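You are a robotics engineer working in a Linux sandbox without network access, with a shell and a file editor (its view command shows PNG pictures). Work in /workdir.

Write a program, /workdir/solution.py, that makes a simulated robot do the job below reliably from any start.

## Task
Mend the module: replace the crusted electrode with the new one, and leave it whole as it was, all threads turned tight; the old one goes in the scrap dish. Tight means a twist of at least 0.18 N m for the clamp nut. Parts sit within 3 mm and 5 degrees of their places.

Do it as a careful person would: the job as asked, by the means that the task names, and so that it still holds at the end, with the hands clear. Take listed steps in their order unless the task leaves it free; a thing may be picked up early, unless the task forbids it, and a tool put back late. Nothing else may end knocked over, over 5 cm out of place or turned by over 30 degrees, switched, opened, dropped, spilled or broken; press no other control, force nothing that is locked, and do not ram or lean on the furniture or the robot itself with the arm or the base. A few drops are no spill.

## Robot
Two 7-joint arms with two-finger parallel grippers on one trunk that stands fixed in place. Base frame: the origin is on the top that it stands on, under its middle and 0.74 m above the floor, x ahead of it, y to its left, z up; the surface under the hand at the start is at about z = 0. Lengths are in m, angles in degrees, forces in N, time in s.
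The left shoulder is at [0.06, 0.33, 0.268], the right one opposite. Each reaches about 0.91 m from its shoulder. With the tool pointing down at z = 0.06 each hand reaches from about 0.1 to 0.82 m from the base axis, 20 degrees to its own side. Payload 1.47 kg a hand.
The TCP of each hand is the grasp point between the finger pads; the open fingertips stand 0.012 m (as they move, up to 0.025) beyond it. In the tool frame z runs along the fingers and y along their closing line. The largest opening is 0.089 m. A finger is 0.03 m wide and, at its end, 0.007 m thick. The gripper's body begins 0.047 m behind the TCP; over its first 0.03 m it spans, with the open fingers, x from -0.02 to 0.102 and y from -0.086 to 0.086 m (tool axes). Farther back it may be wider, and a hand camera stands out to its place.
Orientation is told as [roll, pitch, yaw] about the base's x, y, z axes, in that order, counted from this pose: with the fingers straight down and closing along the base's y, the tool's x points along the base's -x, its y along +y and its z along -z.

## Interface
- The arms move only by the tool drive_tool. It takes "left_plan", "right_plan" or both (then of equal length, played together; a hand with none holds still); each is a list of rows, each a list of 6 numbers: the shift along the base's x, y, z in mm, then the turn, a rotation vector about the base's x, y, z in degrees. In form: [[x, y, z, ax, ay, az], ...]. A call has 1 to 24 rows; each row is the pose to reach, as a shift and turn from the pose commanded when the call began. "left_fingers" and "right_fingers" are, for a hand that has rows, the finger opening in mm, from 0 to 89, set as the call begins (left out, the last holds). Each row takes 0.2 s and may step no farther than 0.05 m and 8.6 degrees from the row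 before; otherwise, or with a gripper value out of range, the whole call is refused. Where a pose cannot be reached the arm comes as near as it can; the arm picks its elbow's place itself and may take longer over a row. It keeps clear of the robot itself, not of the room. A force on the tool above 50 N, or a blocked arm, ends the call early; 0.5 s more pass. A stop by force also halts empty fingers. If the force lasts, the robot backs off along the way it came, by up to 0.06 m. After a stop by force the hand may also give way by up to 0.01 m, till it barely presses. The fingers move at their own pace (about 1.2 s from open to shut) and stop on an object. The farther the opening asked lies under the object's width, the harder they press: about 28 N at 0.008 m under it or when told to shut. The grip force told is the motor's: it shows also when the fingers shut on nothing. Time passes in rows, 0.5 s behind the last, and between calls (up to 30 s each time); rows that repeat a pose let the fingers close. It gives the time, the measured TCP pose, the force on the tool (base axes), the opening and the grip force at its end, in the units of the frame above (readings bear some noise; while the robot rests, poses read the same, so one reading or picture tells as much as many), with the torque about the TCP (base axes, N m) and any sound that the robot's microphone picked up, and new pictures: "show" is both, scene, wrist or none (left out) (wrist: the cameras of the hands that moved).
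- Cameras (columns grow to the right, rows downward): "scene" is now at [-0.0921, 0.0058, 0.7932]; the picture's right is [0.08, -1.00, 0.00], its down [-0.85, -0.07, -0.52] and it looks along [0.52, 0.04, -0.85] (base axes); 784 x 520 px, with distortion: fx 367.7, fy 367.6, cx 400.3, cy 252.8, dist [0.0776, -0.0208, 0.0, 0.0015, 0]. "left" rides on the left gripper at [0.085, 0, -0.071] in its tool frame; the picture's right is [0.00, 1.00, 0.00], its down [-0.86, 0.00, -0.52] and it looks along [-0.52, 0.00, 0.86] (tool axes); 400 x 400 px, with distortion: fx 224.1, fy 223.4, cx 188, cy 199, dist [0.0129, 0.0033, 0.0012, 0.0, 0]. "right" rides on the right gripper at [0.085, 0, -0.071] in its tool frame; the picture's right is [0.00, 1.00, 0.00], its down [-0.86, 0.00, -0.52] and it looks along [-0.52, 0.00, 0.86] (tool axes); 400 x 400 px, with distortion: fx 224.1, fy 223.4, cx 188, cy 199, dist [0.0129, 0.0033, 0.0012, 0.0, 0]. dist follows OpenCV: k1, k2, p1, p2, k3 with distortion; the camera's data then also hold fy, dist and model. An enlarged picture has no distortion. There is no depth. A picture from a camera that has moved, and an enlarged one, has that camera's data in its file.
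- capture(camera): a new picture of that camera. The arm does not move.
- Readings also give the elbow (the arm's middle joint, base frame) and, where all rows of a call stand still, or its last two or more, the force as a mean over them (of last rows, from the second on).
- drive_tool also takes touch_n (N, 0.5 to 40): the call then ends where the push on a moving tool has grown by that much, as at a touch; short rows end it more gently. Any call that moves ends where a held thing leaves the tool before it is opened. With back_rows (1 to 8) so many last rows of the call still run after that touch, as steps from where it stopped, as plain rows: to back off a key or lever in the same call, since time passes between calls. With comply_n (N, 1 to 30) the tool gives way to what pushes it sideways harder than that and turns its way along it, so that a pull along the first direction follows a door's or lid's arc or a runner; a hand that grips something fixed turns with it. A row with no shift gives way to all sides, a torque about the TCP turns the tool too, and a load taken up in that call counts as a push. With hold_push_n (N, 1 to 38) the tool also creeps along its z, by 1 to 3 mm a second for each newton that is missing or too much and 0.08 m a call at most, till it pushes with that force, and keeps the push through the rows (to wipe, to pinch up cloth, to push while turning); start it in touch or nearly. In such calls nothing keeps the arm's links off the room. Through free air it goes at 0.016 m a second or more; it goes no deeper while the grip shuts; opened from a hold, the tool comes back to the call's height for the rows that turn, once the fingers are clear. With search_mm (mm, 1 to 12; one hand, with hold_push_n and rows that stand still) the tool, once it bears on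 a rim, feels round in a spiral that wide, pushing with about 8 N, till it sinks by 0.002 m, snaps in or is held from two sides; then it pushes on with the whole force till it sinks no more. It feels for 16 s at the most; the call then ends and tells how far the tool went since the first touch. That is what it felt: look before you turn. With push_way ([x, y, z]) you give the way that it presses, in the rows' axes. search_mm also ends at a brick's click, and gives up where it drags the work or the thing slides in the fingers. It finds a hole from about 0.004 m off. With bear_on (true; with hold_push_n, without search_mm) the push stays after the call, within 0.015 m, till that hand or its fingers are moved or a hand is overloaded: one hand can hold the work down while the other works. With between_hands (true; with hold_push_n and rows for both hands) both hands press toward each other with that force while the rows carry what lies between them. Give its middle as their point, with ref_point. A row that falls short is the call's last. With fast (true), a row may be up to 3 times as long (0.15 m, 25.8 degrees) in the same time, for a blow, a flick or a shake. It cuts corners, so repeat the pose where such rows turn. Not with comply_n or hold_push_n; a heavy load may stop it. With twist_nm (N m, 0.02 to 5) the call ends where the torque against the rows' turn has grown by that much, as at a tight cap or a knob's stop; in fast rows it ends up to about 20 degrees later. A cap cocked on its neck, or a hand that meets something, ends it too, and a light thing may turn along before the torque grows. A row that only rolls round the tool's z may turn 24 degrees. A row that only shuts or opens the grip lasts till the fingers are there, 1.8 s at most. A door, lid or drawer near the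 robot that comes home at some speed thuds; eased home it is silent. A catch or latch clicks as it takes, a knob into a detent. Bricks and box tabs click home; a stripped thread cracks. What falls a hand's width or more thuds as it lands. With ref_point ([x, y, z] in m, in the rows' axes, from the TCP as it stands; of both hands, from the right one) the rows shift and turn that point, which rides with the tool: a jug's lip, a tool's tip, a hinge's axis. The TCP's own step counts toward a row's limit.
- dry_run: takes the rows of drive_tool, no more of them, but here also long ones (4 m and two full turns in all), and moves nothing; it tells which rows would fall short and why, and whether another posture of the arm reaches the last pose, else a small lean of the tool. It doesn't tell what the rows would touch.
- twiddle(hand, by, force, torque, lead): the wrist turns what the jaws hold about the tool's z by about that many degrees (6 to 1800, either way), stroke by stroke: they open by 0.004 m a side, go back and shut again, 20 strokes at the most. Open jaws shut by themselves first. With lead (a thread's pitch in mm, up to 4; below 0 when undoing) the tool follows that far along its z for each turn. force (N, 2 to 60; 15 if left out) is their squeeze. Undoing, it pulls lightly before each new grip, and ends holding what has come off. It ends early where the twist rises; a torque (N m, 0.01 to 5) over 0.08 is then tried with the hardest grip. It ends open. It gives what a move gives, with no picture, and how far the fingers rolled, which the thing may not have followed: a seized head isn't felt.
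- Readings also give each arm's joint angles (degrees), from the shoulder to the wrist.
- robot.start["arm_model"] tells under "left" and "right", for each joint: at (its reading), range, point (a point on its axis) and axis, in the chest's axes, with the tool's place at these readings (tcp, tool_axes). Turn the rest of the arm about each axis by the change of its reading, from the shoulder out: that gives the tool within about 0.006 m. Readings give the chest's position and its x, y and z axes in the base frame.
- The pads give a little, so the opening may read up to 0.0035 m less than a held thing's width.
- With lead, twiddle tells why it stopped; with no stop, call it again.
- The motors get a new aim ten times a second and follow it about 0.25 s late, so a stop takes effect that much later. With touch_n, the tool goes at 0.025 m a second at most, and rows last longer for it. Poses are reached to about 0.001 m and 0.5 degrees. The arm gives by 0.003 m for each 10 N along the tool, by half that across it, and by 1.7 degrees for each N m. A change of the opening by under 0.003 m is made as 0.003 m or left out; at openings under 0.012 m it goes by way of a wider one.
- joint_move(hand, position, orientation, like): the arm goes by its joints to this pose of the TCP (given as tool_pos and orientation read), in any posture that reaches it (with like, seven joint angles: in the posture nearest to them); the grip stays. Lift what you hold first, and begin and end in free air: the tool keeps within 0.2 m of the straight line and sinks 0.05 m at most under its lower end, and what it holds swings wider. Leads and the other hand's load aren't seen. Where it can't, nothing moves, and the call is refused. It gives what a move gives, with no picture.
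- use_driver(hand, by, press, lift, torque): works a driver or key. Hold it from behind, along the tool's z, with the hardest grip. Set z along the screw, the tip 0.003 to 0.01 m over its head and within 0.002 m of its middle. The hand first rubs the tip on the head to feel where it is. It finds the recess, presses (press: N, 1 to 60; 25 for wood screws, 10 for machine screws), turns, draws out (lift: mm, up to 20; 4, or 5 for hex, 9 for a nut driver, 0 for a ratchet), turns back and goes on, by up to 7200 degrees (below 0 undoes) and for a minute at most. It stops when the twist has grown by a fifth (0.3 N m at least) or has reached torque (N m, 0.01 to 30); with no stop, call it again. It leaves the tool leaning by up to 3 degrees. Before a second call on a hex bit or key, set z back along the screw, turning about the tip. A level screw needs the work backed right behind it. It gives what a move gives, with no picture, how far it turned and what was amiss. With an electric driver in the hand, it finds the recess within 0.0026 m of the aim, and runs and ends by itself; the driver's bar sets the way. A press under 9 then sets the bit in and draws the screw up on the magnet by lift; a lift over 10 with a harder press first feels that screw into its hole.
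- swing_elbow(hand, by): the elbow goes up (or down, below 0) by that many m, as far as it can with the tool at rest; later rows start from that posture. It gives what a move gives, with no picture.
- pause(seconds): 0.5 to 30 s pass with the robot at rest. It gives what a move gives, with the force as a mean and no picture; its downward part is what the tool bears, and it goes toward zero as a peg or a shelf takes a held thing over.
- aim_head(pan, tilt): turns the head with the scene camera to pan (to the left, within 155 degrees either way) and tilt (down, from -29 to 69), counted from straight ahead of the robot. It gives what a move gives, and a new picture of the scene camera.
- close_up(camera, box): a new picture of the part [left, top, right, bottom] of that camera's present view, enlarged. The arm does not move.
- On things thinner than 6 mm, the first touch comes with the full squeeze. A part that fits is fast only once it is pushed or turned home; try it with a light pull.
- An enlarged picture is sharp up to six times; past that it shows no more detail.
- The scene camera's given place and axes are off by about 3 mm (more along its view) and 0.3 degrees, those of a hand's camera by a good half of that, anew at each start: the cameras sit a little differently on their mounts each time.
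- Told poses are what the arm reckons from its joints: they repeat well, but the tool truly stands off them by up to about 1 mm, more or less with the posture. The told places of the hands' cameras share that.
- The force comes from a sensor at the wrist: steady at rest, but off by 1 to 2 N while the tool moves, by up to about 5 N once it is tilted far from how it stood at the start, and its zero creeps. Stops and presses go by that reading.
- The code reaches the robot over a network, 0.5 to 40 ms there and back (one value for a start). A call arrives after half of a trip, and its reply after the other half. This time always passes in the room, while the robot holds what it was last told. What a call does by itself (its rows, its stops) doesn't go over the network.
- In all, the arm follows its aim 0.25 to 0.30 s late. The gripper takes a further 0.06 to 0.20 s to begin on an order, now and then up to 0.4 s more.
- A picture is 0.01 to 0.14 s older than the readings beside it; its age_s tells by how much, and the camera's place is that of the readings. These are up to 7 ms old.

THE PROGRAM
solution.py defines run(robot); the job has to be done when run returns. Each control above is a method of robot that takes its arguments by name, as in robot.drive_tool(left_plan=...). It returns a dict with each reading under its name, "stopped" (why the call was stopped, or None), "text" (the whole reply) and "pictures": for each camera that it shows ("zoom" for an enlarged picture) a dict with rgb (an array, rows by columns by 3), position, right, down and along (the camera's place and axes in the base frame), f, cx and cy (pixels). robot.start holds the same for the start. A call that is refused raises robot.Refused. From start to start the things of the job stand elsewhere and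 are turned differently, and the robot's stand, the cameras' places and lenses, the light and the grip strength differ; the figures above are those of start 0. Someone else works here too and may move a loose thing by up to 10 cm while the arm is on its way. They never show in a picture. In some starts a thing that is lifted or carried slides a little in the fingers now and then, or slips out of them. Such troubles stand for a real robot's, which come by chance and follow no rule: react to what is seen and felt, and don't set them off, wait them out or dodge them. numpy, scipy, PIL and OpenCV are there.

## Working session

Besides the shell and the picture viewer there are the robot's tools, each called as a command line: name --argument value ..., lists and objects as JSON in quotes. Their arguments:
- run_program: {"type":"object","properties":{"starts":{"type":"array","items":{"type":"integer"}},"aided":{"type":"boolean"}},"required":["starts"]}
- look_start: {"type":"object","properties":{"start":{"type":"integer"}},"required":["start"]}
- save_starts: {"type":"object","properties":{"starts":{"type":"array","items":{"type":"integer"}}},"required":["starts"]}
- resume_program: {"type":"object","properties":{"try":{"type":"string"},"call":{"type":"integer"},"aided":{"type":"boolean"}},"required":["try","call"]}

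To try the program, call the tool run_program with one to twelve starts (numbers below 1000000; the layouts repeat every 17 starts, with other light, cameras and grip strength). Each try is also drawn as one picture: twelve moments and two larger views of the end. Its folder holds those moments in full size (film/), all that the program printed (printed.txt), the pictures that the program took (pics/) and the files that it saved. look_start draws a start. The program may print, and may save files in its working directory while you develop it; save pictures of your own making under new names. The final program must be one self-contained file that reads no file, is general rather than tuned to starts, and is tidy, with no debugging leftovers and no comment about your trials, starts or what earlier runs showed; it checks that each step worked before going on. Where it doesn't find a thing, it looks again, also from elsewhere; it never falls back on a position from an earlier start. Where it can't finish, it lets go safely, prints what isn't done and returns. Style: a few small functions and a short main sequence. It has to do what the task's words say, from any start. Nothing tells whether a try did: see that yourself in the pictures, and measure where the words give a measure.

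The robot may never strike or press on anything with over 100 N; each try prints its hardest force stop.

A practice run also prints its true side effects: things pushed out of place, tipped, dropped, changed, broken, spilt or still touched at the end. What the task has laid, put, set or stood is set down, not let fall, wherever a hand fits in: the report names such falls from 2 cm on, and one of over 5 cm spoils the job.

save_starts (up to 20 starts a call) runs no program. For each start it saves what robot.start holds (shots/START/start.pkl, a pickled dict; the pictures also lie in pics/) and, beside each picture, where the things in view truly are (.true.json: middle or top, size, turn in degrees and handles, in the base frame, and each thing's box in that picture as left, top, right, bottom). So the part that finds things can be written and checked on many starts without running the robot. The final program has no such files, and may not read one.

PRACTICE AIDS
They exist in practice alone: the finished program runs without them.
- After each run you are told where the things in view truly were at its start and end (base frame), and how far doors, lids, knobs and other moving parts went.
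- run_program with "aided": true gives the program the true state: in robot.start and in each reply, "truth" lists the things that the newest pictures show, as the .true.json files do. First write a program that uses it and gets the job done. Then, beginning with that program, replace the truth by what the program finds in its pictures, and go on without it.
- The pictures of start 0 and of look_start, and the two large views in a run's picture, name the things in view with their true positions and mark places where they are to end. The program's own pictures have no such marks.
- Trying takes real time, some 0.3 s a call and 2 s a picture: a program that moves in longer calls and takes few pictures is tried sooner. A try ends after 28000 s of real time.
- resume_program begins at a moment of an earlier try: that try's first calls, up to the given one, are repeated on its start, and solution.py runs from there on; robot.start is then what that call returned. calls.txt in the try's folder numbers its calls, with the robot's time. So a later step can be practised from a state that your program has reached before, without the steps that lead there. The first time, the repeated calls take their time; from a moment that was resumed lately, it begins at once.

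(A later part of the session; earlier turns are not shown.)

```bash
cd /workdir; cat src/c_arm.py; cat src/b_vision.py
```

```text
# ---------------------------------------------------------------- arms

# Balls around the hand in its own frame: its body with the camera and the linkages, its fingers, the wrist.
PALM = np.array([[0, 0, -0.15, 0.053], [0, 0, -0.1, 0.053], [0.06, 0, -0.115, 0.035], [0.04, 0, -0.08, 0.034],
                 [0.078, 0.03, -0.076, 0.03], [0.078, -0.03, -0.076, 0.03],
                 [0, 0.055, -0.072, 0.032], [0, -0.055, -0.072, 0.032]])
FINGERS = np.array([[0, 0.035, -0.024, 0.024], [0, -0.035, -0.024, 0.024],
                    [0, 0.022, 0.006, 0.018], [0, -0.022, 0.006, 0.018]])
WRIST = np.array([[0, 0, -0.2, 0.05], [0, 0, -0.25, 0.05]])
FINGERTIP = 0.025  # beyond the TCP
CLEAR_Z = 0.175  # a hand or its load is clear of all loose parts above this height


def hand_outlines(gap):
    """What the fingers and the gripper's body cover in the hand camera's picture, in the tool's frame."""
    tip, side = FINGERTIP - 0.013 * (gap / 0.089) ** 2, gap / 2 - 0.001
    finger = np.array([[-0.016, side, -0.06], [-0.016, side, tip], [0.016, side, tip], [0.016, side + 0.009, tip],
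                       [0.016, side + 0.015, tip - 0.036], [0.021, side + 0.022, tip - 0.04], [0.021, 0.08, -0.06]])
    return [finger, finger * [1, -1, 1], box(0.056, 0.16, -0.048, -0.048)[[0, 2, 6, 4]]]


class Arm:
    """One arm: its readings, its kinematics and its plain moves."""

    def __init__(self, robot, side, readings):
        self.robot, self.side, self.readings = robot, side, readings
        model = readings["arm_model"][side]
        chest = frame(readings["chest position"], np.array(readings["chest axes"]).T)
        self.zero, self.limits = np.array(model["at"]), np.array(model["range"])
        self.points, self.axes = apply(chest, model["point"]), np.array(model["axis"]) @ chest[:3, :3].T
        self.tool = chest @ frame(model["tcp"], Rotation.from_matrix(np.array(model["tool_axes"]).T).as_matrix())
        self.shoulder = at(*self.linkage(np.zeros(7))[0][1])
        outward = np.sign(self.shoulder[1, 3])
        self.home = at(0.36, 0.3 * outward, 0.45, -90 * outward) @ DOWN
        self.correction, self.mount = np.eye(4), MOUNT  # of the hand camera's told place, and the doubt left in that
        self.load, self.hold = None, None  # the part in the fingers, and its pose in the tool's frame
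        self.heard = ""  # the last sound that its moves made
        self.mishaps = []  # tool poses that it failed to reach
        self.rest = self.solve(self.home)
        self.at_home = np.r_[self.body(self.rest), [[*self.shoulder[:2, 3], z, 0.08] for z in (0.2, 0.27)]]

    def read(self, name):
        return np.array(self.readings[f"{self.side}_{name}"])

    @property
    def pose(self):
        turn = Rotation.from_euler("xyz", self.read("orientation"), degrees=True).as_matrix()
        return frame(self.read("tool_pos"), turn) @ DOWN

    @property
    def joints(self):
        return self.read("joint angles")

    @property
    def is_low(self):
        return bottom_of(self.hand(self.pose)) < CLEAR_Z - 0.005

    def linkage(self, joints):
        """The joints' places and axes and the tool's pose at some joint angles."""
        turns = Rotation.from_rotvec(self.axes * np.radians(joints - self.zero)[:, None]).as_matrix()
        link, points, axes = np.eye(4), [], []
        for point, axis, turn in zip(self.points, self.axes, turns):
            points.append(apply(link, point))
            axes.append(link[:3, :3] @ axis)
            link = link @ frame(point - turn @ point, turn)
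        return np.array(points), np.array(axes), link @ self.tool

    def solve(self, goal, start=None):
        """Joint angles for a tool pose, or None: with the elbow up, or as rows lead there from a posture."""
        bearing, sense = self.easy_yaw(goal) - 180, np.sign(self.axes[0, 2])
        bend, roll = np.clip(215 - 220 * apart(goal, self.shoulder), 50, 165), wrap(yaw_of(goal) - bearing - 180)
        joints = np.array([sense * bearing, 115 - bend, 0, bend, 0, 65, -sense * roll]) if start is None else start
        for _ in range(25):
            points, axes, tool = self.linkage(joints)
            error = difference(tool, goal) * np.repeat([1, np.radians(0.3)], 3)
            if np.linalg.norm(error) < 1e-4:
                return joints if self.slack(joints) > 2 else None
            jacobian = np.r_[np.cross(axes, tool[:3, 3] - points).T, 0.3 * axes.T]
            jacobian[:, 2] *= start is not None
            step = np.degrees(jacobian.T @ np.linalg.solve(jacobian @ jacobian.T + 1e-5 * np.eye(6), error))
            joints = joints + step / max(1, np.abs(step).max() / 20)
        return None

    def easy_yaw(self, place):
        """The tool's yaw at a place with the wrist in the middle of its range."""
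        x, y = (place - self.shoulder)[:2, 3]
        return np.degrees(np.arctan2(y, x)) + 180

    def slack(self, joints):
        """Degrees left to the nearest joint stop or to the outstretched elbow."""
        return min((joints - self.limits[:, 0]).min(), (self.limits[:, 1] - joints).min(), joints[3] - 32)

    def within_reach(self, goal):
        """The goal, drawn toward the middle of the arm's reach as far as is needed."""
        distance = apart(goal, self.shoulder)
        way = (goal - self.shoulder)[:2, 3] / distance * np.sign(0.42 - distance)
        for shift in np.arange(0, 0.3, 0.015):
            for yaw in (0, 12, -12):
                pose = at(*way * shift) @ goal @ at(yaw=yaw)
                if self.solve(pose) is not None:
                    return pose
        raise Setback(f"the {self.side} arm cannot get there")

    def hand(self, tool):
        """Balls around the hand and what it holds, at a tool pose."""
        load = moved(self.hold, self.load.shape) if self.load else np.zeros((0, 4))
        return moved(tool, np.r_[PALM, FINGERS, load])

    def body(self, joints):
        """Ten balls around the arm from the upper arm on, followed by those around the hand."""
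        points, axes, tool = self.linkage(joints)
        forearm = axes[4] * ((points[3] - points[5]) @ axes[4])
        links = [[*(points[1] + points[2]) / 2, 0.062], [*points[2], 0.065], [*points[3], 0.075]]
        links += [[*points[5] + share * forearm, 0.055] for share in (0.8, 0.6, 0.4, 0.2, 0)]
        return np.r_[links, moved(tool, WRIST), self.hand(tool)]

    def call(self, control, **arguments):
        """Use a control; gives why it stopped early, if it did."""
        try:
            reply = getattr(self.robot, control)(**arguments)
        except self.robot.Refused as refusal:
            raise Blocked(f"{control} was refused: {refusal}") from None
        self.readings.update(reply)
        self.heard = reply.get("heard") or self.heard
        reply.get("heard") and log("  sound", self.heard)  # DEV
        if self.load and self.read("finger_gap") < self.load.width(self.hold) - 0.006:
            part, self.load = self.load, None
            part.pose, part.lost = self.pose @ self.hold, True
            after_slip(self, part, reply)  # DEV
            raise Setback(f"the {part.name} slipped out of the fingers")
        return reply["stopped"]

    def drive(self, rows, **options):
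        """Rows of shifts (m) and rotation vectors (degrees) from the pose last commanded."""
        plan = (np.reshape(rows, (-1, 6)) * np.repeat([1000, 1], 3)).tolist()
        return self.call("drive_tool", **{f"{self.side}_plan": plan}, **options)

    def shift(self, change, step=0.02, turn=8, **options):
        count = int(min(24, max(np.linalg.norm(change[:3]) / step, np.linalg.norm(change[3:]) / turn) + 1))
        return self.drive(np.outer(np.arange(1, count + 1) / count, change), **options)

    def move(self, goal, step=0.02, **options):
        return self.shift(difference(self.pose, goal), step, **options)

    def lift(self, height, step=0.02, **options):
        return self.shift([0, 0, height, 0, 0, 0], step, **options)

    def spin(self, angle, rise=0.0, **options):
        return self.shift([0, 0, rise, 0, 0, angle], turn=23, **options)

    def follow(self, poses):
        """Go smoothly and gently through some poses."""
        path = []
        for start, end in zip([self.pose] + poses, poses):
            leg = difference(start, end)
            count = int(max(np.linalg.norm(leg[:3]) / 0.012, np.linalg.norm(leg[3:]) / 6)) + 1
            path += [displaced(start, leg * (step + 1) / count) for step in range(count)]
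        for stretch in np.array_split(path, len(path) // 24 + 1):
            if self.drive([difference(self.pose, pose) for pose in stretch]) or not matches(self.pose, stretch[-1], 0.005, 3):
                raise Blocked(f"the {self.side} arm fell short")

    def settle(self, goal):
        """Trim the last fraction of a millimetre, in free air."""
        for _ in range(3):
            error = difference(self.pose, goal)
            log("   settle", change(goal, self.pose))  # DEV
            if np.linalg.norm(error[:2]) < 0.0004 and abs(error[2]) < 0.0008 and np.linalg.norm(error[3:]) < 0.4:
                break
            self.shift(0.6 * error)

    def fingers(self, opening):
        self.drive(np.zeros(6), **{f"{self.side}_fingers": 1000 * opening})

    def swing(self, joints):
        """Go to a posture by the joints; with a load in short, gentle stages."""
        path = [self.linkage(between)[2][:3, 3] for between in np.linspace(self.joints, joints, 6)]
        stages = int(np.linalg.norm(np.diff(path, axis=0), axis=1).sum() / (0.12 if self.load else 0.45)) + 1
        for stage in np.linspace(self.joints, joints, stages + 1)[1:]:
            goal = self.linkage(stage)[2]
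            angles = Rotation.from_matrix((goal @ DOWN)[:3, :3]).as_euler("xyz", degrees=True)
            stopped = self.call("joint_move", hand=self.side, position=goal[:3, 3].tolist(),
                                orientation=angles.tolist(), like=stage.tolist())
            if stopped or np.linalg.norm(difference(self.pose, goal)[:3]) > 0.01:
                raise Blocked(f"the {self.side} arm fell short: {stopped}")

    def look(self):
        reply = self.robot.capture(camera=self.side)
        self.readings["truth"] = reply.get("truth")  # DEV
        return View(reply["pictures"][self.side], self.correction, self.pose, hand_outlines(self.read("finger_gap")))


# ---------------------------------------------------------------- vision

# How far a fit may shift (m) and turn (radians) a thing along the base axes, or a camera on its mount.
ON_BENCH = np.array([0.01, 0.01, 0, 0, 0, 0.2])
TUMBLED = np.array([0.01, 0.01, 0.005, 0.1, 0.1, 0.2])
SLIDING = np.array([0.0003, 0.0003, 0.01, 0, 0, 0.005])
MOUNT = np.array([0.002, 0.002, 0.002, 0.004, 0.004, 0.004])
WIDE = (8, 6, 5, 4, 3, 2, 1, 0.6, 0.6)


class View:
    """A picture, with its colours relative to the bench, and the camera that took it."""

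    def __init__(self, picture, correction=np.eye(4), tool=None, hidden=()):
        """tool: the pose of the hand that the camera rides on; hidden: outlines of what that covers."""
        axes = np.array([picture["right"], picture["down"], picture["along"]]).T
        self.camera = frame(picture["position"], Rotation.from_matrix(axes).as_matrix()) @ correction
        self.focal = np.array([picture["f"], picture.get("fy", picture["f"])])
        self.centre = np.array([picture["cx"], picture["cy"]])
        self.distortion = picture.get("dist", np.zeros(5))
        rgb = picture["rgb"].astype(np.float32)
        grey = rgb.mean(2)
        low, high = np.percentile(grey, [45, 90])
        self.rgb, self.tool = rgb / np.median(rgb[(grey >= low) & (grey <= high)], axis=0), tool
        for polygon in hidden:
            cv2.fillPoly(self.rgb, [self.project(apply(tool, polygon)).round().astype(np.int32)], (np.nan,) * 3)

    def local(self, points):
        return (points - self.camera[:3, 3]) @ self.camera[:3, :3]

    def pixels(self, local):
        k1, k2, p1, p2, k3 = self.distortion
        ray, skew = local[..., :2] / np.maximum(local[..., 2:], 1e-3), np.array([p2, p1])
        r2 = np.minimum((ray * ray).sum(-1, keepdims=True), 2.5)
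        ray = ray * (1 + r2 * (k1 + r2 * (k2 + r2 * k3)) + 2 * (ray @ skew)[..., None]) + r2 * skew
        return ray * self.focal + self.centre

    def project(self, points):
        return self.pixels(self.local(points))

    def sample(self, pixels, image=None):
        """The picture's (or a like image's) values at some pixels; NaN where nothing is seen."""
        pixels = pixels.astype(np.float32)
        return cv2.remap(self.rgb if image is None else image, pixels[..., 0], pixels[..., 1],
                         cv2.INTER_LINEAR, borderValue=(np.nan,) * 3)


def faces_away(view, corners):
    local = view.local(corners)
    normal = np.cross(local[1] - local[0], local[2] - local[1])
    return np.ptp(local @ normal) < 1e-12 and local[0] @ normal > 0


def outline(view, corners, count=48):
    """Points along a convex solid's silhouette, and the outward normals at their pixels."""
    order = cv2.convexHull(view.project(corners).astype(np.float32), returnPoints=False)[:, 0]
    starts, sides = corners[order], corners[np.roll(order, -1)] - corners[order]
    lengths = np.linalg.norm(sides, axis=1) + 1e-9
    run = (np.arange(count) + 0.5) / count * lengths.sum()
    side = np.searchsorted(np.cumsum(lengths), run)
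    along = (sides / lengths[:, None])[side]
    points = starts[side] + along * (run - (np.cumsum(lengths) - lengths)[side])[:, None]
    tangent = view.project(points + 1e-3 * along) - view.project(points)
    return points, tangent[:, ::-1] * [1, -1] / (np.linalg.norm(tangent, axis=1)[:, None] + 1e-9)


def edges(view, pixels, normals, span, cue):
    """How far along each normal the cue's edge lies (pixels), how clear it is (0 to 1), and if it is in view."""
    ticks = np.linspace(-1, 1, 33)
    offsets, half = ticks * span[:, None], np.maximum(span[:, None] / 6, 0.7)
    inner, outer = (view.sample(pixels[:, None] + (offsets + side)[..., None] * normals[:, None])
                    for side in (-half, half))
    step = np.abs(inner - outer).mean(-1) if cue is None else (inner - outer) @ cue
    in_view, step = np.isfinite(step[:, 16]), np.nan_to_num(step)
    best = np.argmax(step * (1 - 0.3 * ticks ** 2), axis=1)[:, None]
    peak = np.take_along_axis(step, best, 1)
    weight = np.maximum(step - 0.6 * peak, 0) * (np.abs(np.arange(33) - best) <= 8)
    clear = np.clip(peak[:, 0] / 0.06 - 0.3, 0, 1) * in_view
    return (weight * offsets).sum(1) / (weight.sum(1) + 1e-9), clear, in_view


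def fit(views, marks, guess, freedom=ON_BENCH, mount=np.zeros(6), spans=WIDE[2:]):
    """Pull the marks' silhouettes onto the edges in the views, searching within narrowing spans (mm).

    Gives the pose, the share of the outlines that each view shows there, and the camera's correction.
    """
    stiffness, shift = np.maximum(np.r_[freedom, mount], 1e-7) ** -2, np.zeros(12)
    units = np.repeat([1, np.degrees(1)], 3)
    for span in spans:
        pose, tilt = displaced(guess, shift[:6] * units), np.linalg.inv(displaced(at(), shift[6:] * units))
        normal, rhs, found, sought = np.diag(stiffness), -stiffness * shift, *np.zeros((2, len(views)))
        for (index, view), (corners, cue) in product(enumerate(views), marks):
            if faces_away(view, apply(pose, corners)):
                continue
            points, normals = outline(view, apply(pose, corners))
            local = apply(tilt, view.local(points))
            pixels, per_mm = view.pixels(local), view.focal[0] * 1e-3 / np.maximum(local[:, 2], 0.02)
            reach = np.maximum(span * per_mm, 1.5)
            error, clear, in_view = edges(view, pixels, normals, reach, cue)
            pull = 1e5 * ((view.pixels(local + 1e-5 * np.eye(3)[:, None]) - pixels) * normals).sum(2).T
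            level = pull @ view.camera[:3, :3].T
            slope = np.c_[level, np.cross(points - pose[:3, 3], level), -pull, np.cross(pull, local)]
            weight = clear / (1 + (error / reach * (1.5 if span > 2 else 3)) ** 2)
            normal, rhs = normal + slope.T @ (slope * weight[:, None]), rhs + slope.T @ (weight * error)
            found[index] += (clear * (np.abs(error) < np.maximum(0.7, 0.5 * per_mm))).sum()
            sought[index] += (0.3 + 0.7 * in_view).sum()
        shift = shift + np.linalg.solve(normal, rhs)
    return displaced(guess, shift[:6] * units), found / np.maximum(sought, 1), displaced(at(), shift[6:] * units)


def level_grid(centre, radius, cell, z=0.0):
    ticks = np.arange(-radius, radius, cell)
    return np.stack(np.meshgrid(centre[0] + ticks, centre[1] + ticks, [z], indexing="ij"), -1)[:, :, 0]


def features(image, cue, cell):
    """Layers for matching a mark in a top view: the cue's local contrast, or the directions of the edges."""
    if cue is not None:
        return [np.nan_to_num(image) - cv2.GaussianBlur(np.nan_to_num(image), (0, 0), 0.006 / cell, borderType=0)]
    dx, dy = np.nan_to_num(np.gradient(cv2.GaussianBlur(image, (5, 5), 1)))
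    return [layer / (dx ** 2 + dy ** 2 + 0.012 ** 2) for layer in (dx ** 2 - dy ** 2, 2 * dx * dy)]


def guesses(view, marks, centre, radius, count=5):
    """The level poses near a point, at its height, at which the marks match best as seen from above."""
    marks = [(corners, cue) for corners, cue in marks if np.ptp(corners[:, :2], axis=0).min() > 0.003
             and (np.ptp(corners[:, 2]) > 0.003 or cv2.contourArea(np.float32(corners[:, :2]), True) > 0)]
    size = max(np.linalg.norm(corners[:, :2], axis=1).max() for corners, _ in marks)
    cell = max(0.002, (radius + size) / 180)
    half, grid = int(size / cell) + 4, level_grid(centre, radius + size, cell, centre[2])
    layers = []
    for corners, cue in marks:
        rgb = view.sample(view.project(grid + [0, 0, corners[:, 2].mean() if cue else corners[:, 2].max()]))
        image = (rgb.mean(-1) if cue is None else np.minimum(rgb, 1) @ cue + 1 if cue == DARK else
                 np.clip(rgb @ cue / (rgb.mean(-1) + 0.15), 0, 1))
        layers.append(features(np.float32(image), cue, cell))
    best, best_yaw = np.zeros(grid.shape[:2]), np.zeros(grid.shape[:2])
    for yaw in np.arange(0, 360, np.degrees(2 * cell / size)):
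        score = 0
        for (corners, cue), seen in zip(marks, layers):
            stencil = np.zeros((2 * half + 1,) * 2, np.float32)
            polygon = np.round((apply(at(yaw=yaw), corners)[:, 1::-1] / cell + half) * 16).astype(np.int32)
            ideal = features(cv2.fillConvexPoly(stencil, cv2.convexHull(polygon), 1, shift=4), cue, cell)
            kernels = [stencil] if cue else ideal
            match = sum(cv2.filter2D(layer, -1, kernel) for layer, kernel in zip(seen, kernels))
            score = score + np.sqrt(np.maximum(match / np.vdot(ideal, kernels), 0))
        best, best_yaw = np.maximum(best, score), np.where(score > best, yaw, best_yaw)
    best[np.linalg.norm(grid - centre, axis=-1) > radius] = 0
    peaks = np.argwhere((best == ndimage.maximum_filter(best, int(0.03 / cell))) & (best > 0.2 * len(marks)))
    peaks = sorted(map(tuple, peaks), key=lambda peak: -best[peak])[:count]
    return [at(*grid[peak], best_yaw[peak]) for peak in peaks]


def find(view, marks, rest, centre, radius):
    """Where a part that rests in a given way may be near a point: (share of its outlines found, pose)."""
    spots = guesses(view, [(apply(rest, corners), cue) for corners, cue in marks], centre, radius)
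    fits = [fit([view], marks, spot @ at(yaw=yaw) @ rest, spans=WIDE) for spot in spots for yaw in (0, 90, 180, 270)]
    return [(shares[0], pose) for pose, shares, _ in fits]


def find_leaflet(view, near):
    """The pose at which the leaflet's stand covers the beige area near a point best; None if none does."""
    rgb = cv2.blur(view.rgb, (3, 3))
    tint = (rgb @ YELLOW / (rgb.mean(2) + 0.1)).astype(np.float32)
    tint -= np.nanpercentile(view.sample(view.project(level_grid(near, 0.3, 0.01)), tint), 35)
    beige = np.clip((tint - 0.032) / 0.02, -1, 1)[::2, ::2]

    def misfit(x):
        pose, area = at(x[0], x[1], yaw=x[2]), np.zeros(beige.shape, np.uint8)
        for face in (LEAFLET_FOOT, LEAFLET_SHEET):
            cv2.fillConvexPoly(area, np.round(view.project(apply(pose, face)) * 8).astype(np.int32), 1, shift=4)
        return -beige[area > 0].sum() if np.linalg.norm(x[:2] - near[:2]) < 0.55 else 0

    starts = sorted((np.array([*point[:2], yaw]) for point in level_grid(near, 0.48, 0.06).reshape(-1, 3)
                     for yaw in range(0, 360, 20)), key=misfit)
    fits = [optimize.minimize(misfit, x, method="Nelder-Mead",
                              options={"initial_simplex": x + np.eye(4, 3) * [0.04, 0.04, 12]})
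            for x in starts[:20]]
    best = min(fits, key=lambda result: result.fun)
    return at(best.x[0], best.x[1], yaw=best.x[2]) if best.fun < -500 else None


class BenchMap:
    """From the scene picture: how much bare bench there is around a point, what is foreign to it, and its walls."""

    CELL, RADIUS, CENTRE = 0.005, 0.9, np.array([0.35, 0.0])

    def __init__(self, view, known, on_bench):
        """known: balls around the robot and the things; on_bench: places that are surely on the bench."""
        grid = level_grid(self.CENTRE, self.RADIUS, self.CELL)
        pixels, shadow = view.project(grid), np.zeros(view.rgb.shape[:2], np.float32)
        for centre, radius, depth in zip(view.project(known[:, :3]), known[:, 3], view.local(known[:, :3])[:, 2]):
            if depth > 0.15:
                cv2.circle(shadow, centre.astype(int), int(1.3 * radius * view.focal[0] / depth) + 2, 1, -1)
        seen = view.sample(pixels, shadow) == 0
        rgb = np.nan_to_num(view.sample(pixels, cv2.GaussianBlur(view.rgb, (0, 0), 1.2)))
        grey = rgb.mean(2) + 0.05
        plain = seen & (ndimage.morphological_gradient(np.log(grey), 3) < 0.09) & (np.ptp(rgb, axis=2) < 0.12 * grey)
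        close = np.any([np.linalg.norm(grid - pose[:3, 3], axis=2) < 0.18 for pose in on_bench], axis=0)
        level = np.median(grey[close & plain])
        regions, count = ndimage.label(ndimage.binary_opening(plain, iterations=6))
        light = np.r_[False, ndimage.median(grey, regions, np.arange(count) + 1) > 0.72 * level][regions]
        across_seams, _ = ndimage.label(ndimage.distance_transform_edt(~light) < 3.7)
        bench = light & np.isin(across_seams, across_seams[close & light])
        self.bench, self.rgb, self.seen = bench, rgb, seen  # DEV
        self.bare = ndimage.distance_transform_edt(bench) * self.CELL
        top = np.r_[grid[bench], known[known[:, 2] < 0.05, :3]][:, :2].astype(np.float32)
        corners = cv2.approxPolyDP(cv2.convexHull(top), 0.012, True)[:, 0]
        outline = cv2.fillConvexPoly(np.zeros(bench.shape, np.uint8), np.transpose(self.cells(corners)[::-1]), 1)
        self.inland = ndimage.distance_transform_edt(outline) * self.CELL
        self.foreign = ndimage.binary_dilation(seen & (np.ptp(rgb, axis=2) > 0.4 * grey), iterations=3) | (outline == 0)
        self.walls = [[-1, 0, 0.26]]  # outward normal and distance; what lies behind the robot is not seen
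        for start, end in zip(corners, np.roll(corners, -1, 0)):
            length = np.linalg.norm(end - start)
            outward = (end - start)[::-1] * [1, -1] / length
            beyond = self.cells(np.linspace(start, end, 40)[:, None] + np.linspace(0.04, 0.2, 8)[:, None] * outward)
            shades = rgb[beyond][seen[beyond]].max(1)
            if (length > 0.3 and len(shades) > 60 and np.percentile(shades, 35) > 0.72 * level
                    and ((known[:, :2] - start) @ outward + known[:, 3]).max() < 0.03):
                self.walls.append([*outward, outward @ start + 0.02])

    def to_wall(self, points):
        walls = np.array(self.walls)
        return (walls[:, 2] - points[:, :2] @ walls[:, :2].T).min(1)

    def rule_out(self, place):
        self.bare = np.minimum(self.bare, self.distance_to(place[None, :3, 3]) - 0.03)

    def cells(self, points):
        cells = ((points[..., :2] - self.CENTRE + self.RADIUS) / self.CELL + 0.5).astype(int)
        return tuple(np.moveaxis(np.clip(cells, 0, len(self.bare) - 1), -1, 0))

    def read(self, layer, points):
        return layer[self.cells(points)]

    def distance_to(self, shapes):
        """A layer with the level distance to some small balls."""
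        empty = np.ones(self.bare.shape, bool)
        empty[self.cells(shapes)] = False
        return ndimage.distance_transform_edt(empty) * self.CELL - 0.008
```

```bash
cd /workdir; cp -r src /tmp/src_before37; python3 dev/build.py final; wc -l solution.py; grep -n "DEV\|log(\|truth" solution.py | head; python3 -m pyflakes solution.py 2>&1 | head; cat dev/build.py; cat dev/stage.py
```

```text
1585 lines
1585 solution.py
395:        plain = seen & (ndimage.morphological_gradient(np.log(grey), 3) < 0.09) & (np.ptp(rgb, axis=2) < 0.12 * grey)
python3.13: No module named pyflakes
import sys,re
src='\n\n'.join(open(f'/workdir/src/{n}.py').read().strip('\n')+'\n' for n in ('a_base','b_vision','c_arm','d_plan','e_job'))
if 'final' in sys.argv: src=''.join(l for l in src.splitlines(True) if not l.rstrip().endswith('# DEV'))
else: src+='\n'+open('/workdir/dev/devlog.py').read()
if 'stage' in sys.argv: src+=f"\nSEED={sys.argv[2]}; AUDIT={'audit' in sys.argv}\n"+open('/workdir/dev/stage.py').read()
open('/workdir/solution.py','w').write(src); compile(src,'s','exec'); print(len(src.splitlines()),'lines')

# ---- practice only: staged drops soon after a lift begins, and a staged upside-down nut
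_S=dict(rng=None,due=None,left=4,cool=0,flipped=False)
_pick,_drive,_take_off=pick_up,Arm.drive,take_off
def pick_up(arm,part):
    if _S['rng'] is None: _S['rng']=np.random.default_rng(int(abs(arm.robot.start['pictures']['scene']['position'][0])*1e7)+SEED)
    r=_S['rng']; p={'nut':.5 if part.seated else .15,'cover':.25,'bar':.25}.get(part.name,.55)
    _S['due']=r.uniform(.012,.04) if _S['left'] and r.random()<p and not _S['cool'] else None
    if SEED>=100:
        lo,hi,p={'nut':(.008,.04,.5),'bar':(.03,.075,.45),'cover':(.01,.06,.2)}.get(part.name,(.024,.042,1))
        _S['due']=r.uniform(lo,hi) if part.seated and _S['left'] and r.random()<p and not (_S['cool'] and r.random()<.5) else None
    _S['cool']=max(0,_S['cool']-1); _pick(arm,part)
def drive(self,rows,**o):
    rows=np.reshape(rows,(-1,6))
    if self.load and _S['due'] is not None and not o:
        run=np.cumsum(np.linalg.norm(np.diff(rows[:,:3],axis=0,prepend=0),axis=1))
        if run[-1]<_S['due']: _S['due']-=run[-1]
        else:
            k=int(np.argmax(run>=_S['due']))+1; _S['due']=None; _S['left']-=1; _S['cool']=1
            _drive(self,rows[:k]); g=self.read('finger_gap'); part,self.load=self.load,None; part.pose,part.lost=self.pose@self.hold,True
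            _drive(self,rows[k:k+2]-rows[k-1] if k<len(rows) else np.zeros(6),**{self.side+'_fingers':1000*g+6})
            log('slip',part.name,'at',part.pose[:3,3].round(3),'staged'); raise Setback(f'staged drop of the {part.name}')
    return _drive(self,rows,**o)
Arm.drive=drive
def take_off(bench,part):
    _take_off(bench,part)
    if AUDIT and part.round and not _S['flipped'] and _S['rng'].random()<.2 and tilt_of(part.pose)<5:
        _S['flipped']=True; log('SETBACK','staged flip'); part.pose=part.pose@at(z=.016)@UPSIDE_DOWN
```

View /tmp/m.png

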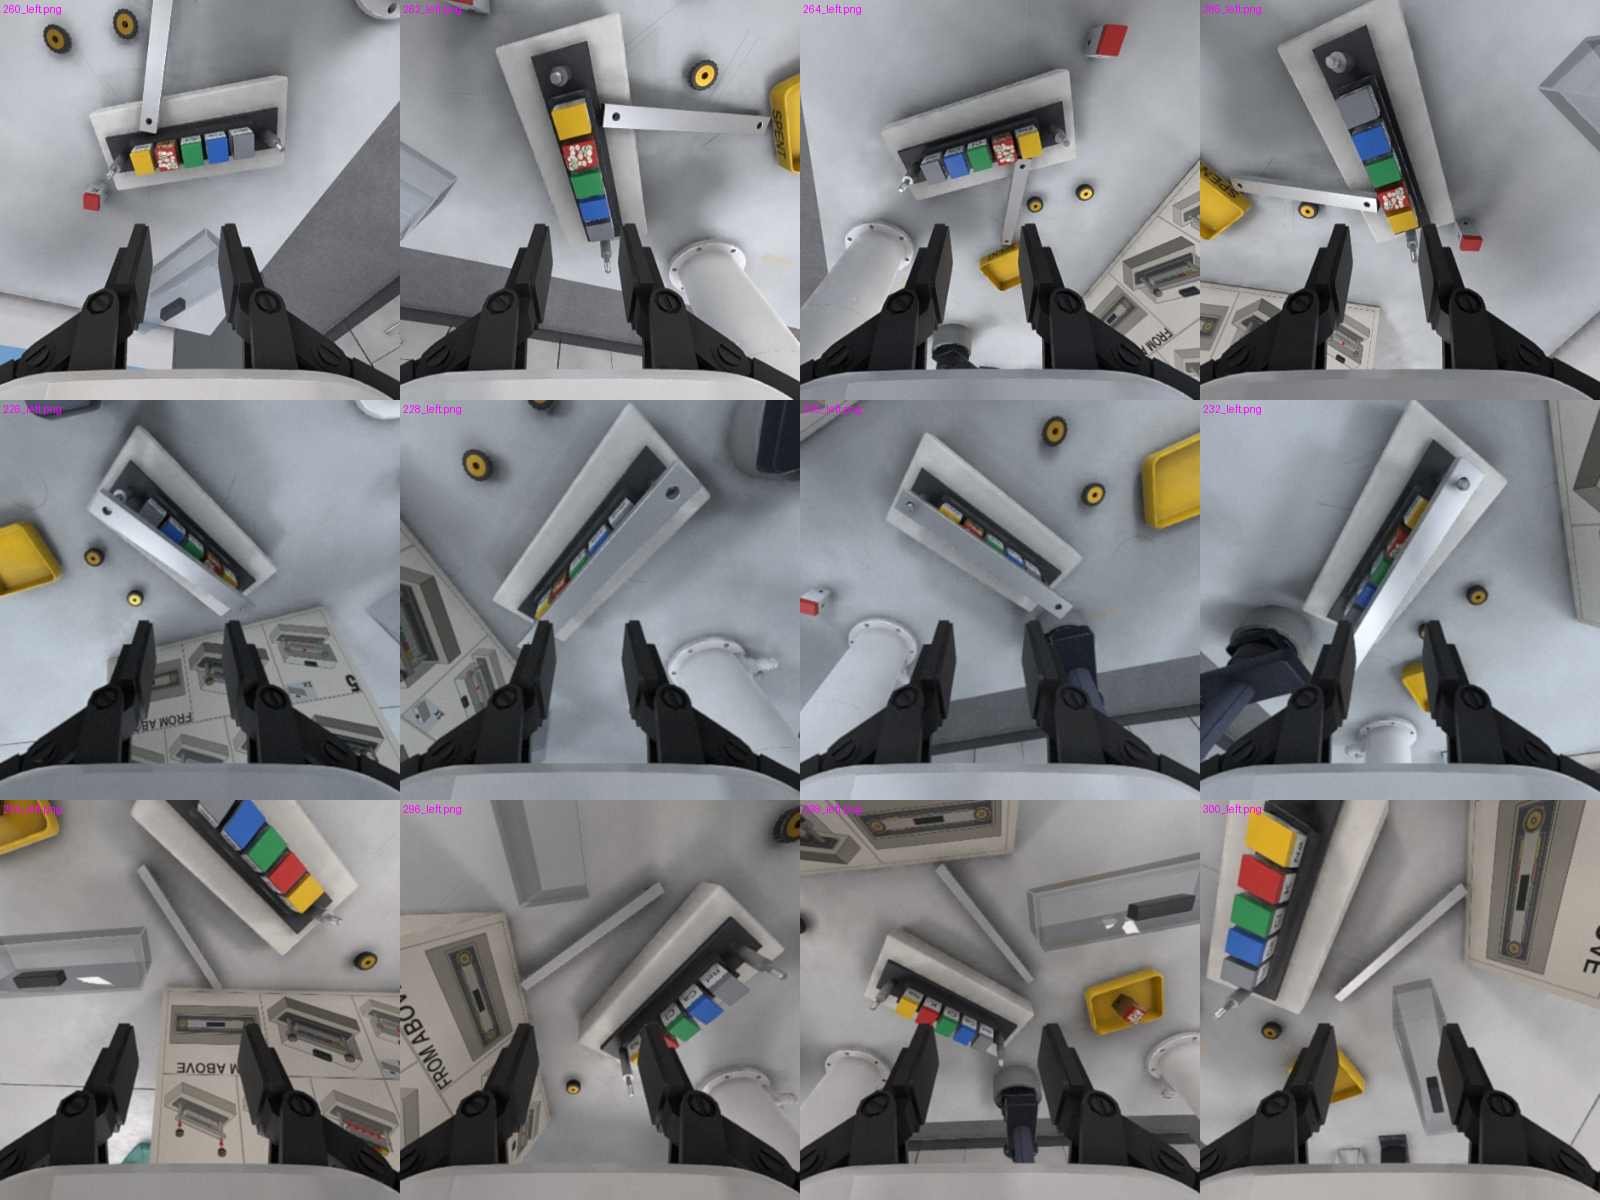

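```bash
cd /workdir; for s in 614 616 623; do echo "=== $s"; grep -n "SETBACK\|slip" runs/036_start$s/log.txt | cut -c1-220 | head -24; done; cat dev/lg.sh; ls runs/036_start614
```

```text
=== 614
18:  60.7 slip cover at [0.342 0.414 0.061] staged
19:  60.7 SETBACK staged drop of the cover
31:  89.6 slip cover at [0.342 0.413 0.095] staged
32:  89.6 SETBACK staged drop of the cover
130: 376.2 slip bar at [0.348 0.413 0.14 ] staged
131: 376.2 SETBACK staged drop of the bar
203: 861.0 SETBACK the bar is nowhere to be seen
268:1352.3 SETBACK the bar is nowhere to be seen
347:1988.2 SETBACK the bar is nowhere to be seen
387:2384.7 SETBACK the right arm fell short: stopped (right hand): the arm was blocked (upper arm on something outside); the commanded pose is now the measured one
429:2750.9 SETBACK the right arm fell short: stopped (right hand): the arm was blocked (upper arm on something outside); the commanded pose is now the measured one
514:3164.9 SETBACK the bar is nowhere to be seen
583:3595.0 SETBACK the bar is nowhere to be seen
633:3992.3 SETBACK the bar is nowhere to be seen
687:4272.3 slip crusted electrode at [0.368 0.406 0.089] staged
688:4272.3 SETBACK staged drop of the crusted electrode
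757:4475.9 SETBACK the bar is not where it was
797:4688.9 SETBACK the bar is not where it was
866:5064.9 SETBACK the bar is nowhere to be seen
907:5316.7 SETBACK the bar is not where it was
975:5715.9 SETBACK the right arm finds no clear way
1048:6099.7 SETBACK the bar is nowhere to be seen
1096:6366.5 SETBACK the bar is not where it was
1165:6713.6 SETBACK the bar is nowhere to be seen
=== 616
101: 369.1 slip bar at [0.21  0.075 0.141] staged
102: 369.1 SETBACK staged drop of the bar
146: 747.8 SETBACK joint_move was refused: it found no way there; nothing moved
215:1297.8 SETBACK the right arm fell short: None
216:1299.0 SETBACK the right arm fell short: stopped (right hand): the force on the tool passed its limit at 50 N (the readings are from after the stop); the commanded pose is now the measured one
269:1748.1 SETBACK the right arm fell short: None
320:2212.7 SETBACK the right arm fell short: None
362:2617.7 SETBACK the right arm fell short: None
418:3046.5 SETBACK the right arm fell short: None
419:3047.5 SETBACK the right arm fell short: stopped (right hand): the force on the tool passed its limit at 50 N (the readings are from after the stop); the commanded pose is now the measured one
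471:3394.7 SETBACK joint_move was refused: it found no way there; nothing moved
524:3761.0 SETBACK joint_move was refused: it found no way there; nothing moved
577:4133.9 SETBACK the right arm fell short: None
=== 623
88: 319.7 slip bar at [0.245 0.09  0.14 ] staged
89: 319.7 SETBACK staged drop of the bar
148: 507.2 SETBACK the left hand touched something on its way down
196: 898.5 SETBACK the bar is nowhere to be seen
239:1307.5 SETBACK the right arm fell short: None
240:1308.6 SETBACK the right arm fell short: stopped (right hand): the force on the tool passed its limit at 50 N (the readings are from after the stop); the commanded pose is now the measured one
283:1722.7 SETBACK the right arm fell short: None
290:1781.8 SETBACK the left hand touched something on its way down
339:2244.3 SETBACK the right arm fell short: None
388:2656.7 SETBACK the bar is nowhere to be seen
431:3051.8 SETBACK the right arm fell short: None
474:3347.1 SETBACK the bar is nowhere to be seen
518:3706.0 SETBACK the right arm fell short: None
561:4028.0 SETBACK the right arm fell short: None
#!/bin/bash
# lg.sh RUN START FROM TO : condensed log
awk -v a=$3 -v b=$4 '$1>=a && $1<=b' /workdir/runs/$1_start$2/log.txt | grep -v -E "stroke|settle|gap nut|locate module|red in|locate dish|lifted|straddle${5:+|$5}" | awk '/^ *[0-9.]+ +-?[01]\.[0-9]+ \[/{n++; if(n>2) next} !/^ *[0-9.]+ +-?[01]\.[0-9]+ \[/{n=0} {print}' | sed "s/'centre': //g; s/truth err/te/; s/electrode/el/g" | cut -c1-150
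calls.txt
film
film.png
log.txt
pics
printed.txt
solution.py
```

```bash
cd /workdir; bash dev/lg.sh 036 614 376 870 | head -70; echo; bash dev/lg.sh 036 614 2200 2390 | tail -22; echo ======; bash dev/lg.sh 036 616 1100 1300 | tail -22
```

```text
 376.2 slip bar at [0.348 0.413 0.14 ] staged
 376.2 SETBACK staged drop of the bar
 392.9 inspect bar [{[0.329, 0.298, 0.033], 'yaw': 56.0, 'tilt': 16}]
 392.9     0.42 [0.322 0.296 0.055] tilt 10 te -7.8 -0.7 yaw -4.6 z 0.033/0.061 tilt 16/10
 392.9     0.42 [0.322 0.296 0.055] tilt 10 te -7.8 -0.7 yaw -4.6 z 0.033/0.061 tilt 16/10
 392.9 sweep bar []
 425.2 travel right [32.66, 32.69, 32.72, 32.75, 32.48, 30.43] 86 30.43 4
 425.2 sweep bar ['0.69 0.763 -0.351', '0.66 0.954 -0.248', '0.61 0.981 0.094', '0.61 0.981 0.094', '0.60 0.947 -0.241', '0.53 0.854 -0.273']
 425.2 travel right [0.27, 0.3, 0.23, 0.54, 0.67] 5 0.23 3
 453.5 inspect bar [{[0.329, 0.298, 0.033], 'yaw': 56.0, 'tilt': 16}]
 453.5     0.44 [ 0.851 -0.309  0.01 ] tilt 90 te 519.3 -601.8 yaw 73.5 z 0.033/0.010 tilt 16/90
 453.5     0.41 [ 0.548 -0.224  0.01 ] tilt 90 te 222.9 -526.6 yaw -19.5 z 0.033/0.010 tilt 16/90
 493.4 inspect bar [{[0.329, 0.298, 0.033], 'yaw': 56.0, 'tilt': 16}]
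 493.4 travel right [13.65, 13.68, 13.71, 13.75, 13.79, 13.84] 81 13.65 2
 527.1 travel left [0.23, 0.26, 0.29, 0.31, 0.34] 5 0.23 2
 529.5 travel left [0.44, 0.41, 0.4, 0.42, 0.45, 0.48] 6 0.4 4
 534.9 travel left [1.32, 1.31, 1.3, 1.32, 1.35, 1.38] 6 1.3 4
 539.0 inspect bar [{[0.329, 0.298, 0.033], 'yaw': 56.0, 'tilt': 16}]
 539.0     0.32 [0.857 0.071 0.01 ] tilt 90 te 523.3 -223.1 yaw 38.9 z 0.033/0.010 tilt 16/90
 539.0     0.29 [ 0.789  0.024 -0.   ] tilt 0 te 460.2 -273.7 yaw -11.2 z 0.033/0.006 tilt 16/0
 570.7 travel right [32.49, 32.52, 32.55, 32.58, 32.03, 30.05] 82 30.05 4
 570.7 sweep bar ['0.64 0.822 -0.319', '0.59 0.951 0.078', '0.59 0.951 0.078', '0.56 0.986 0.069', '0.56 0.986 0.069', '0.50 0.522 0.163']
 590.7 travel right [32.49, 32.52, 32.55, 32.58, 32.03, 30.05] 84 30.05 4
 590.7 sweep bar ['0.58 0.672 0.172', '0.58 0.672 0.172', '0.57 0.757 -0.352', '0.56 0.812 -0.303', '0.56 0.785 -0.320', '0.55 0.723 -0.033']
 613.2 travel left [1.96, 1.94, 1.95, 1.97, 1.99, 2.02] 6 1.94 3
 616.1 inspect bar [{[0.329, 0.298, 0.033], 'yaw': 56.0, 'tilt': 16}]
 616.1     0.35 [ 0.744  0.009 -0.006] tilt 13 te 416.0 -289.7 yaw -32.6 z 0.033/0.000 tilt 16/13
 616.1     0.35 [ 0.744  0.009 -0.006] tilt 13 te 416.0 -289.7 yaw -32.6 z 0.033/0.000 tilt 16/13
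 649.6 travel right [32.38, 32.41, 32.44, 32.47, 31.7, 29.58] 86 29.58 4
 649.6 sweep bar ['0.57 0.491 0.615', '0.49 0.426 0.078', '0.49 0.522 0.163', '0.48 0.399 0.053', '0.48 0.376 0.033', '0.47 0.888 -0.187']
 679.4 inspect bar [{[0.329, 0.298, 0.033], 'yaw': 56.0, 'tilt': 16}]
 679.4     0.43 [0.368 0.477 0.002] tilt 60 te 37.8 173.5 yaw -68.8 z 0.033/0.005 tilt 16/60
 679.4     0.34 [0.503 0.625 0.005] tilt 112 te 175.4 321.9 yaw -35.2 z 0.033/0.003 tilt 16/112
 719.0 inspect bar [{[0.329, 0.298, 0.033], 'yaw': 56.0, 'tilt': 16}]
 719.0     0.39 [0.445 0.08  0.01 ] tilt 90 te 120.0 -222.0 yaw -35.7 z 0.033/0.010 tilt 16/90
 719.0     0.33 [0.388 0.029 0.01 ] tilt 90 te 62.6 -273.7 yaw 20.4 z 0.033/0.010 tilt 16/90
 756.9 inspect bar [{[0.329, 0.298, 0.033], 'yaw': 56.0, 'tilt': 16}]
 756.9     0.39 [0.527 0.154 0.01 ] tilt 90 te 202.1 -148.5 yaw 3.4 z 0.033/0.010 tilt 16/90
 756.9     0.34 [0.494 0.125 0.01 ] tilt 90 te 169.5 -177.5 yaw 62.9 z 0.033/0.010 tilt 16/90
 793.7 travel right [32.41, 32.44, 32.47, 32.5, 31.84, 29.83] 85 29.83 4
 793.7 sweep bar ['0.56 0.428 -0.343', '0.56 0.428 -0.343', '0.48 0.522 0.162', '0.48 0.556 -0.236', '0.48 0.556 -0.236', '0.46 0.393 0.048']
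 793.7 travel right [8.83, 8.86, 9.14, 8.55, 7.18, 9.78] 80 7.18 3
 822.9 inspect bar [{[0.329, 0.298, 0.033], 'yaw': 56.0, 'tilt': 16}]
 822.9     0.46 [ 0.376 -0.396  0.01 ] tilt 90 te 51.0 -698.7 yaw -48.1 z 0.033/0.010 tilt 16/90
 822.9     0.45 [ 0.337 -0.435  0.01 ] tilt 90 te 12.3 -737.6 yaw -25.0 z 0.033/0.010 tilt 16/90
 861.0 inspect bar [{[0.329, 0.298, 0.033], 'yaw': 56.0, 'tilt': 16}]
 861.0     0.40 [ 0.648 -0.123  0.01 ] tilt 90 te 323.7 -425.3 yaw 87.5 z 0.033/0.010 tilt 16/90
 861.0     0.35 [ 0.753 -0.334  0.01 ] tilt 90 te 427.0 -637.1 yaw 85.3 z 0.033/0.010 tilt 16/90
 861.0 SETBACK the bar is nowhere to be seen
 861.0 travel right [13.73, 13.76, 13.79, 13.81, 13.81, 13.82] 84 13.73 2

2223.9 travel right [32.46, 32.49, 32.52, 32.55, 32.01, 30.06] 83 30.06 4
2223.9 sweep bar ['0.59 0.819 -0.321', '0.57 0.950 0.077', '0.57 0.950 0.077', '0.55 0.987 0.070', '0.55 0.987 0.070', '0.49 0.038 -0.292']
2249.1 inspect bar [{[0.329, 0.298, 0.033], 'yaw': 56.0, 'tilt': 16}]
2284.2 travel right [32.46, 32.49, 32.52, 32.55, 32.01, 30.06] 85 30.06 4
2284.2 sweep bar ['0.55 0.816 -0.301', '0.54 0.764 -0.332', '0.53 0.756 -0.354', '0.52 0.852 -0.278', '0.50 0.721 -0.034', '0.50 0.721 -0.034']
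2308.2 travel right [32.36, 32.39, 32.42, 32.45, 31.68, 29.59] 83 29.59 4
2308.2 sweep bar ['0.50 0.522 0.163', '0.49 0.039 -0.292', '0.49 0.039 -0.292', '0.47 0.379 0.035', '0.47 0.419 0.072', '0.47 0.399 0.053']
2340.5 inspect bar [{[0.329, 0.298, 0.033], 'yaw': 56.0, 'tilt': 16}]
2340.5     0.33 [0.336 0.301 0.01 ] tilt 90 te 1.6 4.9 yaw 47.0 z 0.033/0.010 tilt 16/90
2340.5     0.33 [0.494 0.124 0.01 ] tilt 90 te 168.9 -178.1 yaw 55.8 z 0.033/0.010 tilt 16/90
2369.9 travel right [230.14, 230.17, 230.2, 230.23, 208.73, 113.53] 86 12.07 6
2384.7 SETBACK the right arm fell short: stopped (right hand): the arm was blocked (upper arm on something outside); the commanded pose is now the mea
2384.7 travel right [235.84, 235.87, 235.9, 235.93, 205.57, 112.1] 82 18.31 5
======
1113.6 inspect bar [{[0.212, 0.072, 0.117], 'yaw': -140.0, 'tilt': 8}]
1113.6     0.37 [0.701 0.232 0.01 ] tilt 90 te 482.7 159.7 yaw 16.3 z 0.117/0.010 tilt 8/90
1113.6     0.34 [0.701 0.263 0.01 ] tilt 90 te 482.6 190.7 yaw 53.0 z 0.117/0.010 tilt 8/90
1154.1 sweep bar ['0.54 0.154 0.116', '0.53 0.166 0.126', '0.51 0.662 -0.055', '0.51 0.662 -0.055', '0.51 0.137 0.103', '0.47 0.672 -0.259']
1182.8 travel right [2.09, 2.06, 2.06, 2.09, 2.12, 2.14] 6 2.06 3
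1186.4 inspect bar [{[0.212, 0.072, 0.117], 'yaw': -140.0, 'tilt': 8}]
1186.4     0.46 [ 0.711 -0.186  0.01 ] tilt 90 te 493.4 -258.3 yaw 55.6 z 0.117/0.010 tilt 8/90
1186.4     0.46 [ 0.71  -0.004  0.01 ] tilt 90 te 492.3 -75.8 yaw 44.2 z 0.117/0.010 tilt 8/90
1186.4 travel right [0.75, 0.34, 0.08] 3 0.08 3
1235.1 sweep bar ['0.59 0.172 0.125', '0.57 0.227 -0.426', '0.57 0.490 -0.614', '0.57 0.490 -0.614', '0.56 0.661 -0.055', '0.56 0.661 -0.055']
1261.4 inspect bar [{[0.212, 0.072, 0.117], 'yaw': -140.0, 'tilt': 8}]
1261.4     0.49 [ 0.13  -0.246  0.   ] tilt 0 te -81.6 -317.8 yaw 40.7 z 0.117/0.006 tilt 8/0
1261.4     0.49 [ 0.13  -0.246  0.   ] tilt 0 te -81.6 -317.8 yaw 40.7 z 0.117/0.006 tilt 8/0
1297.8 SETBACK the right arm fell short: None
1299.0 SETBACK the right arm fell short: stopped (right hand): the force on the tool passed its limit at 50 N (the readings are from after the stop); 
```

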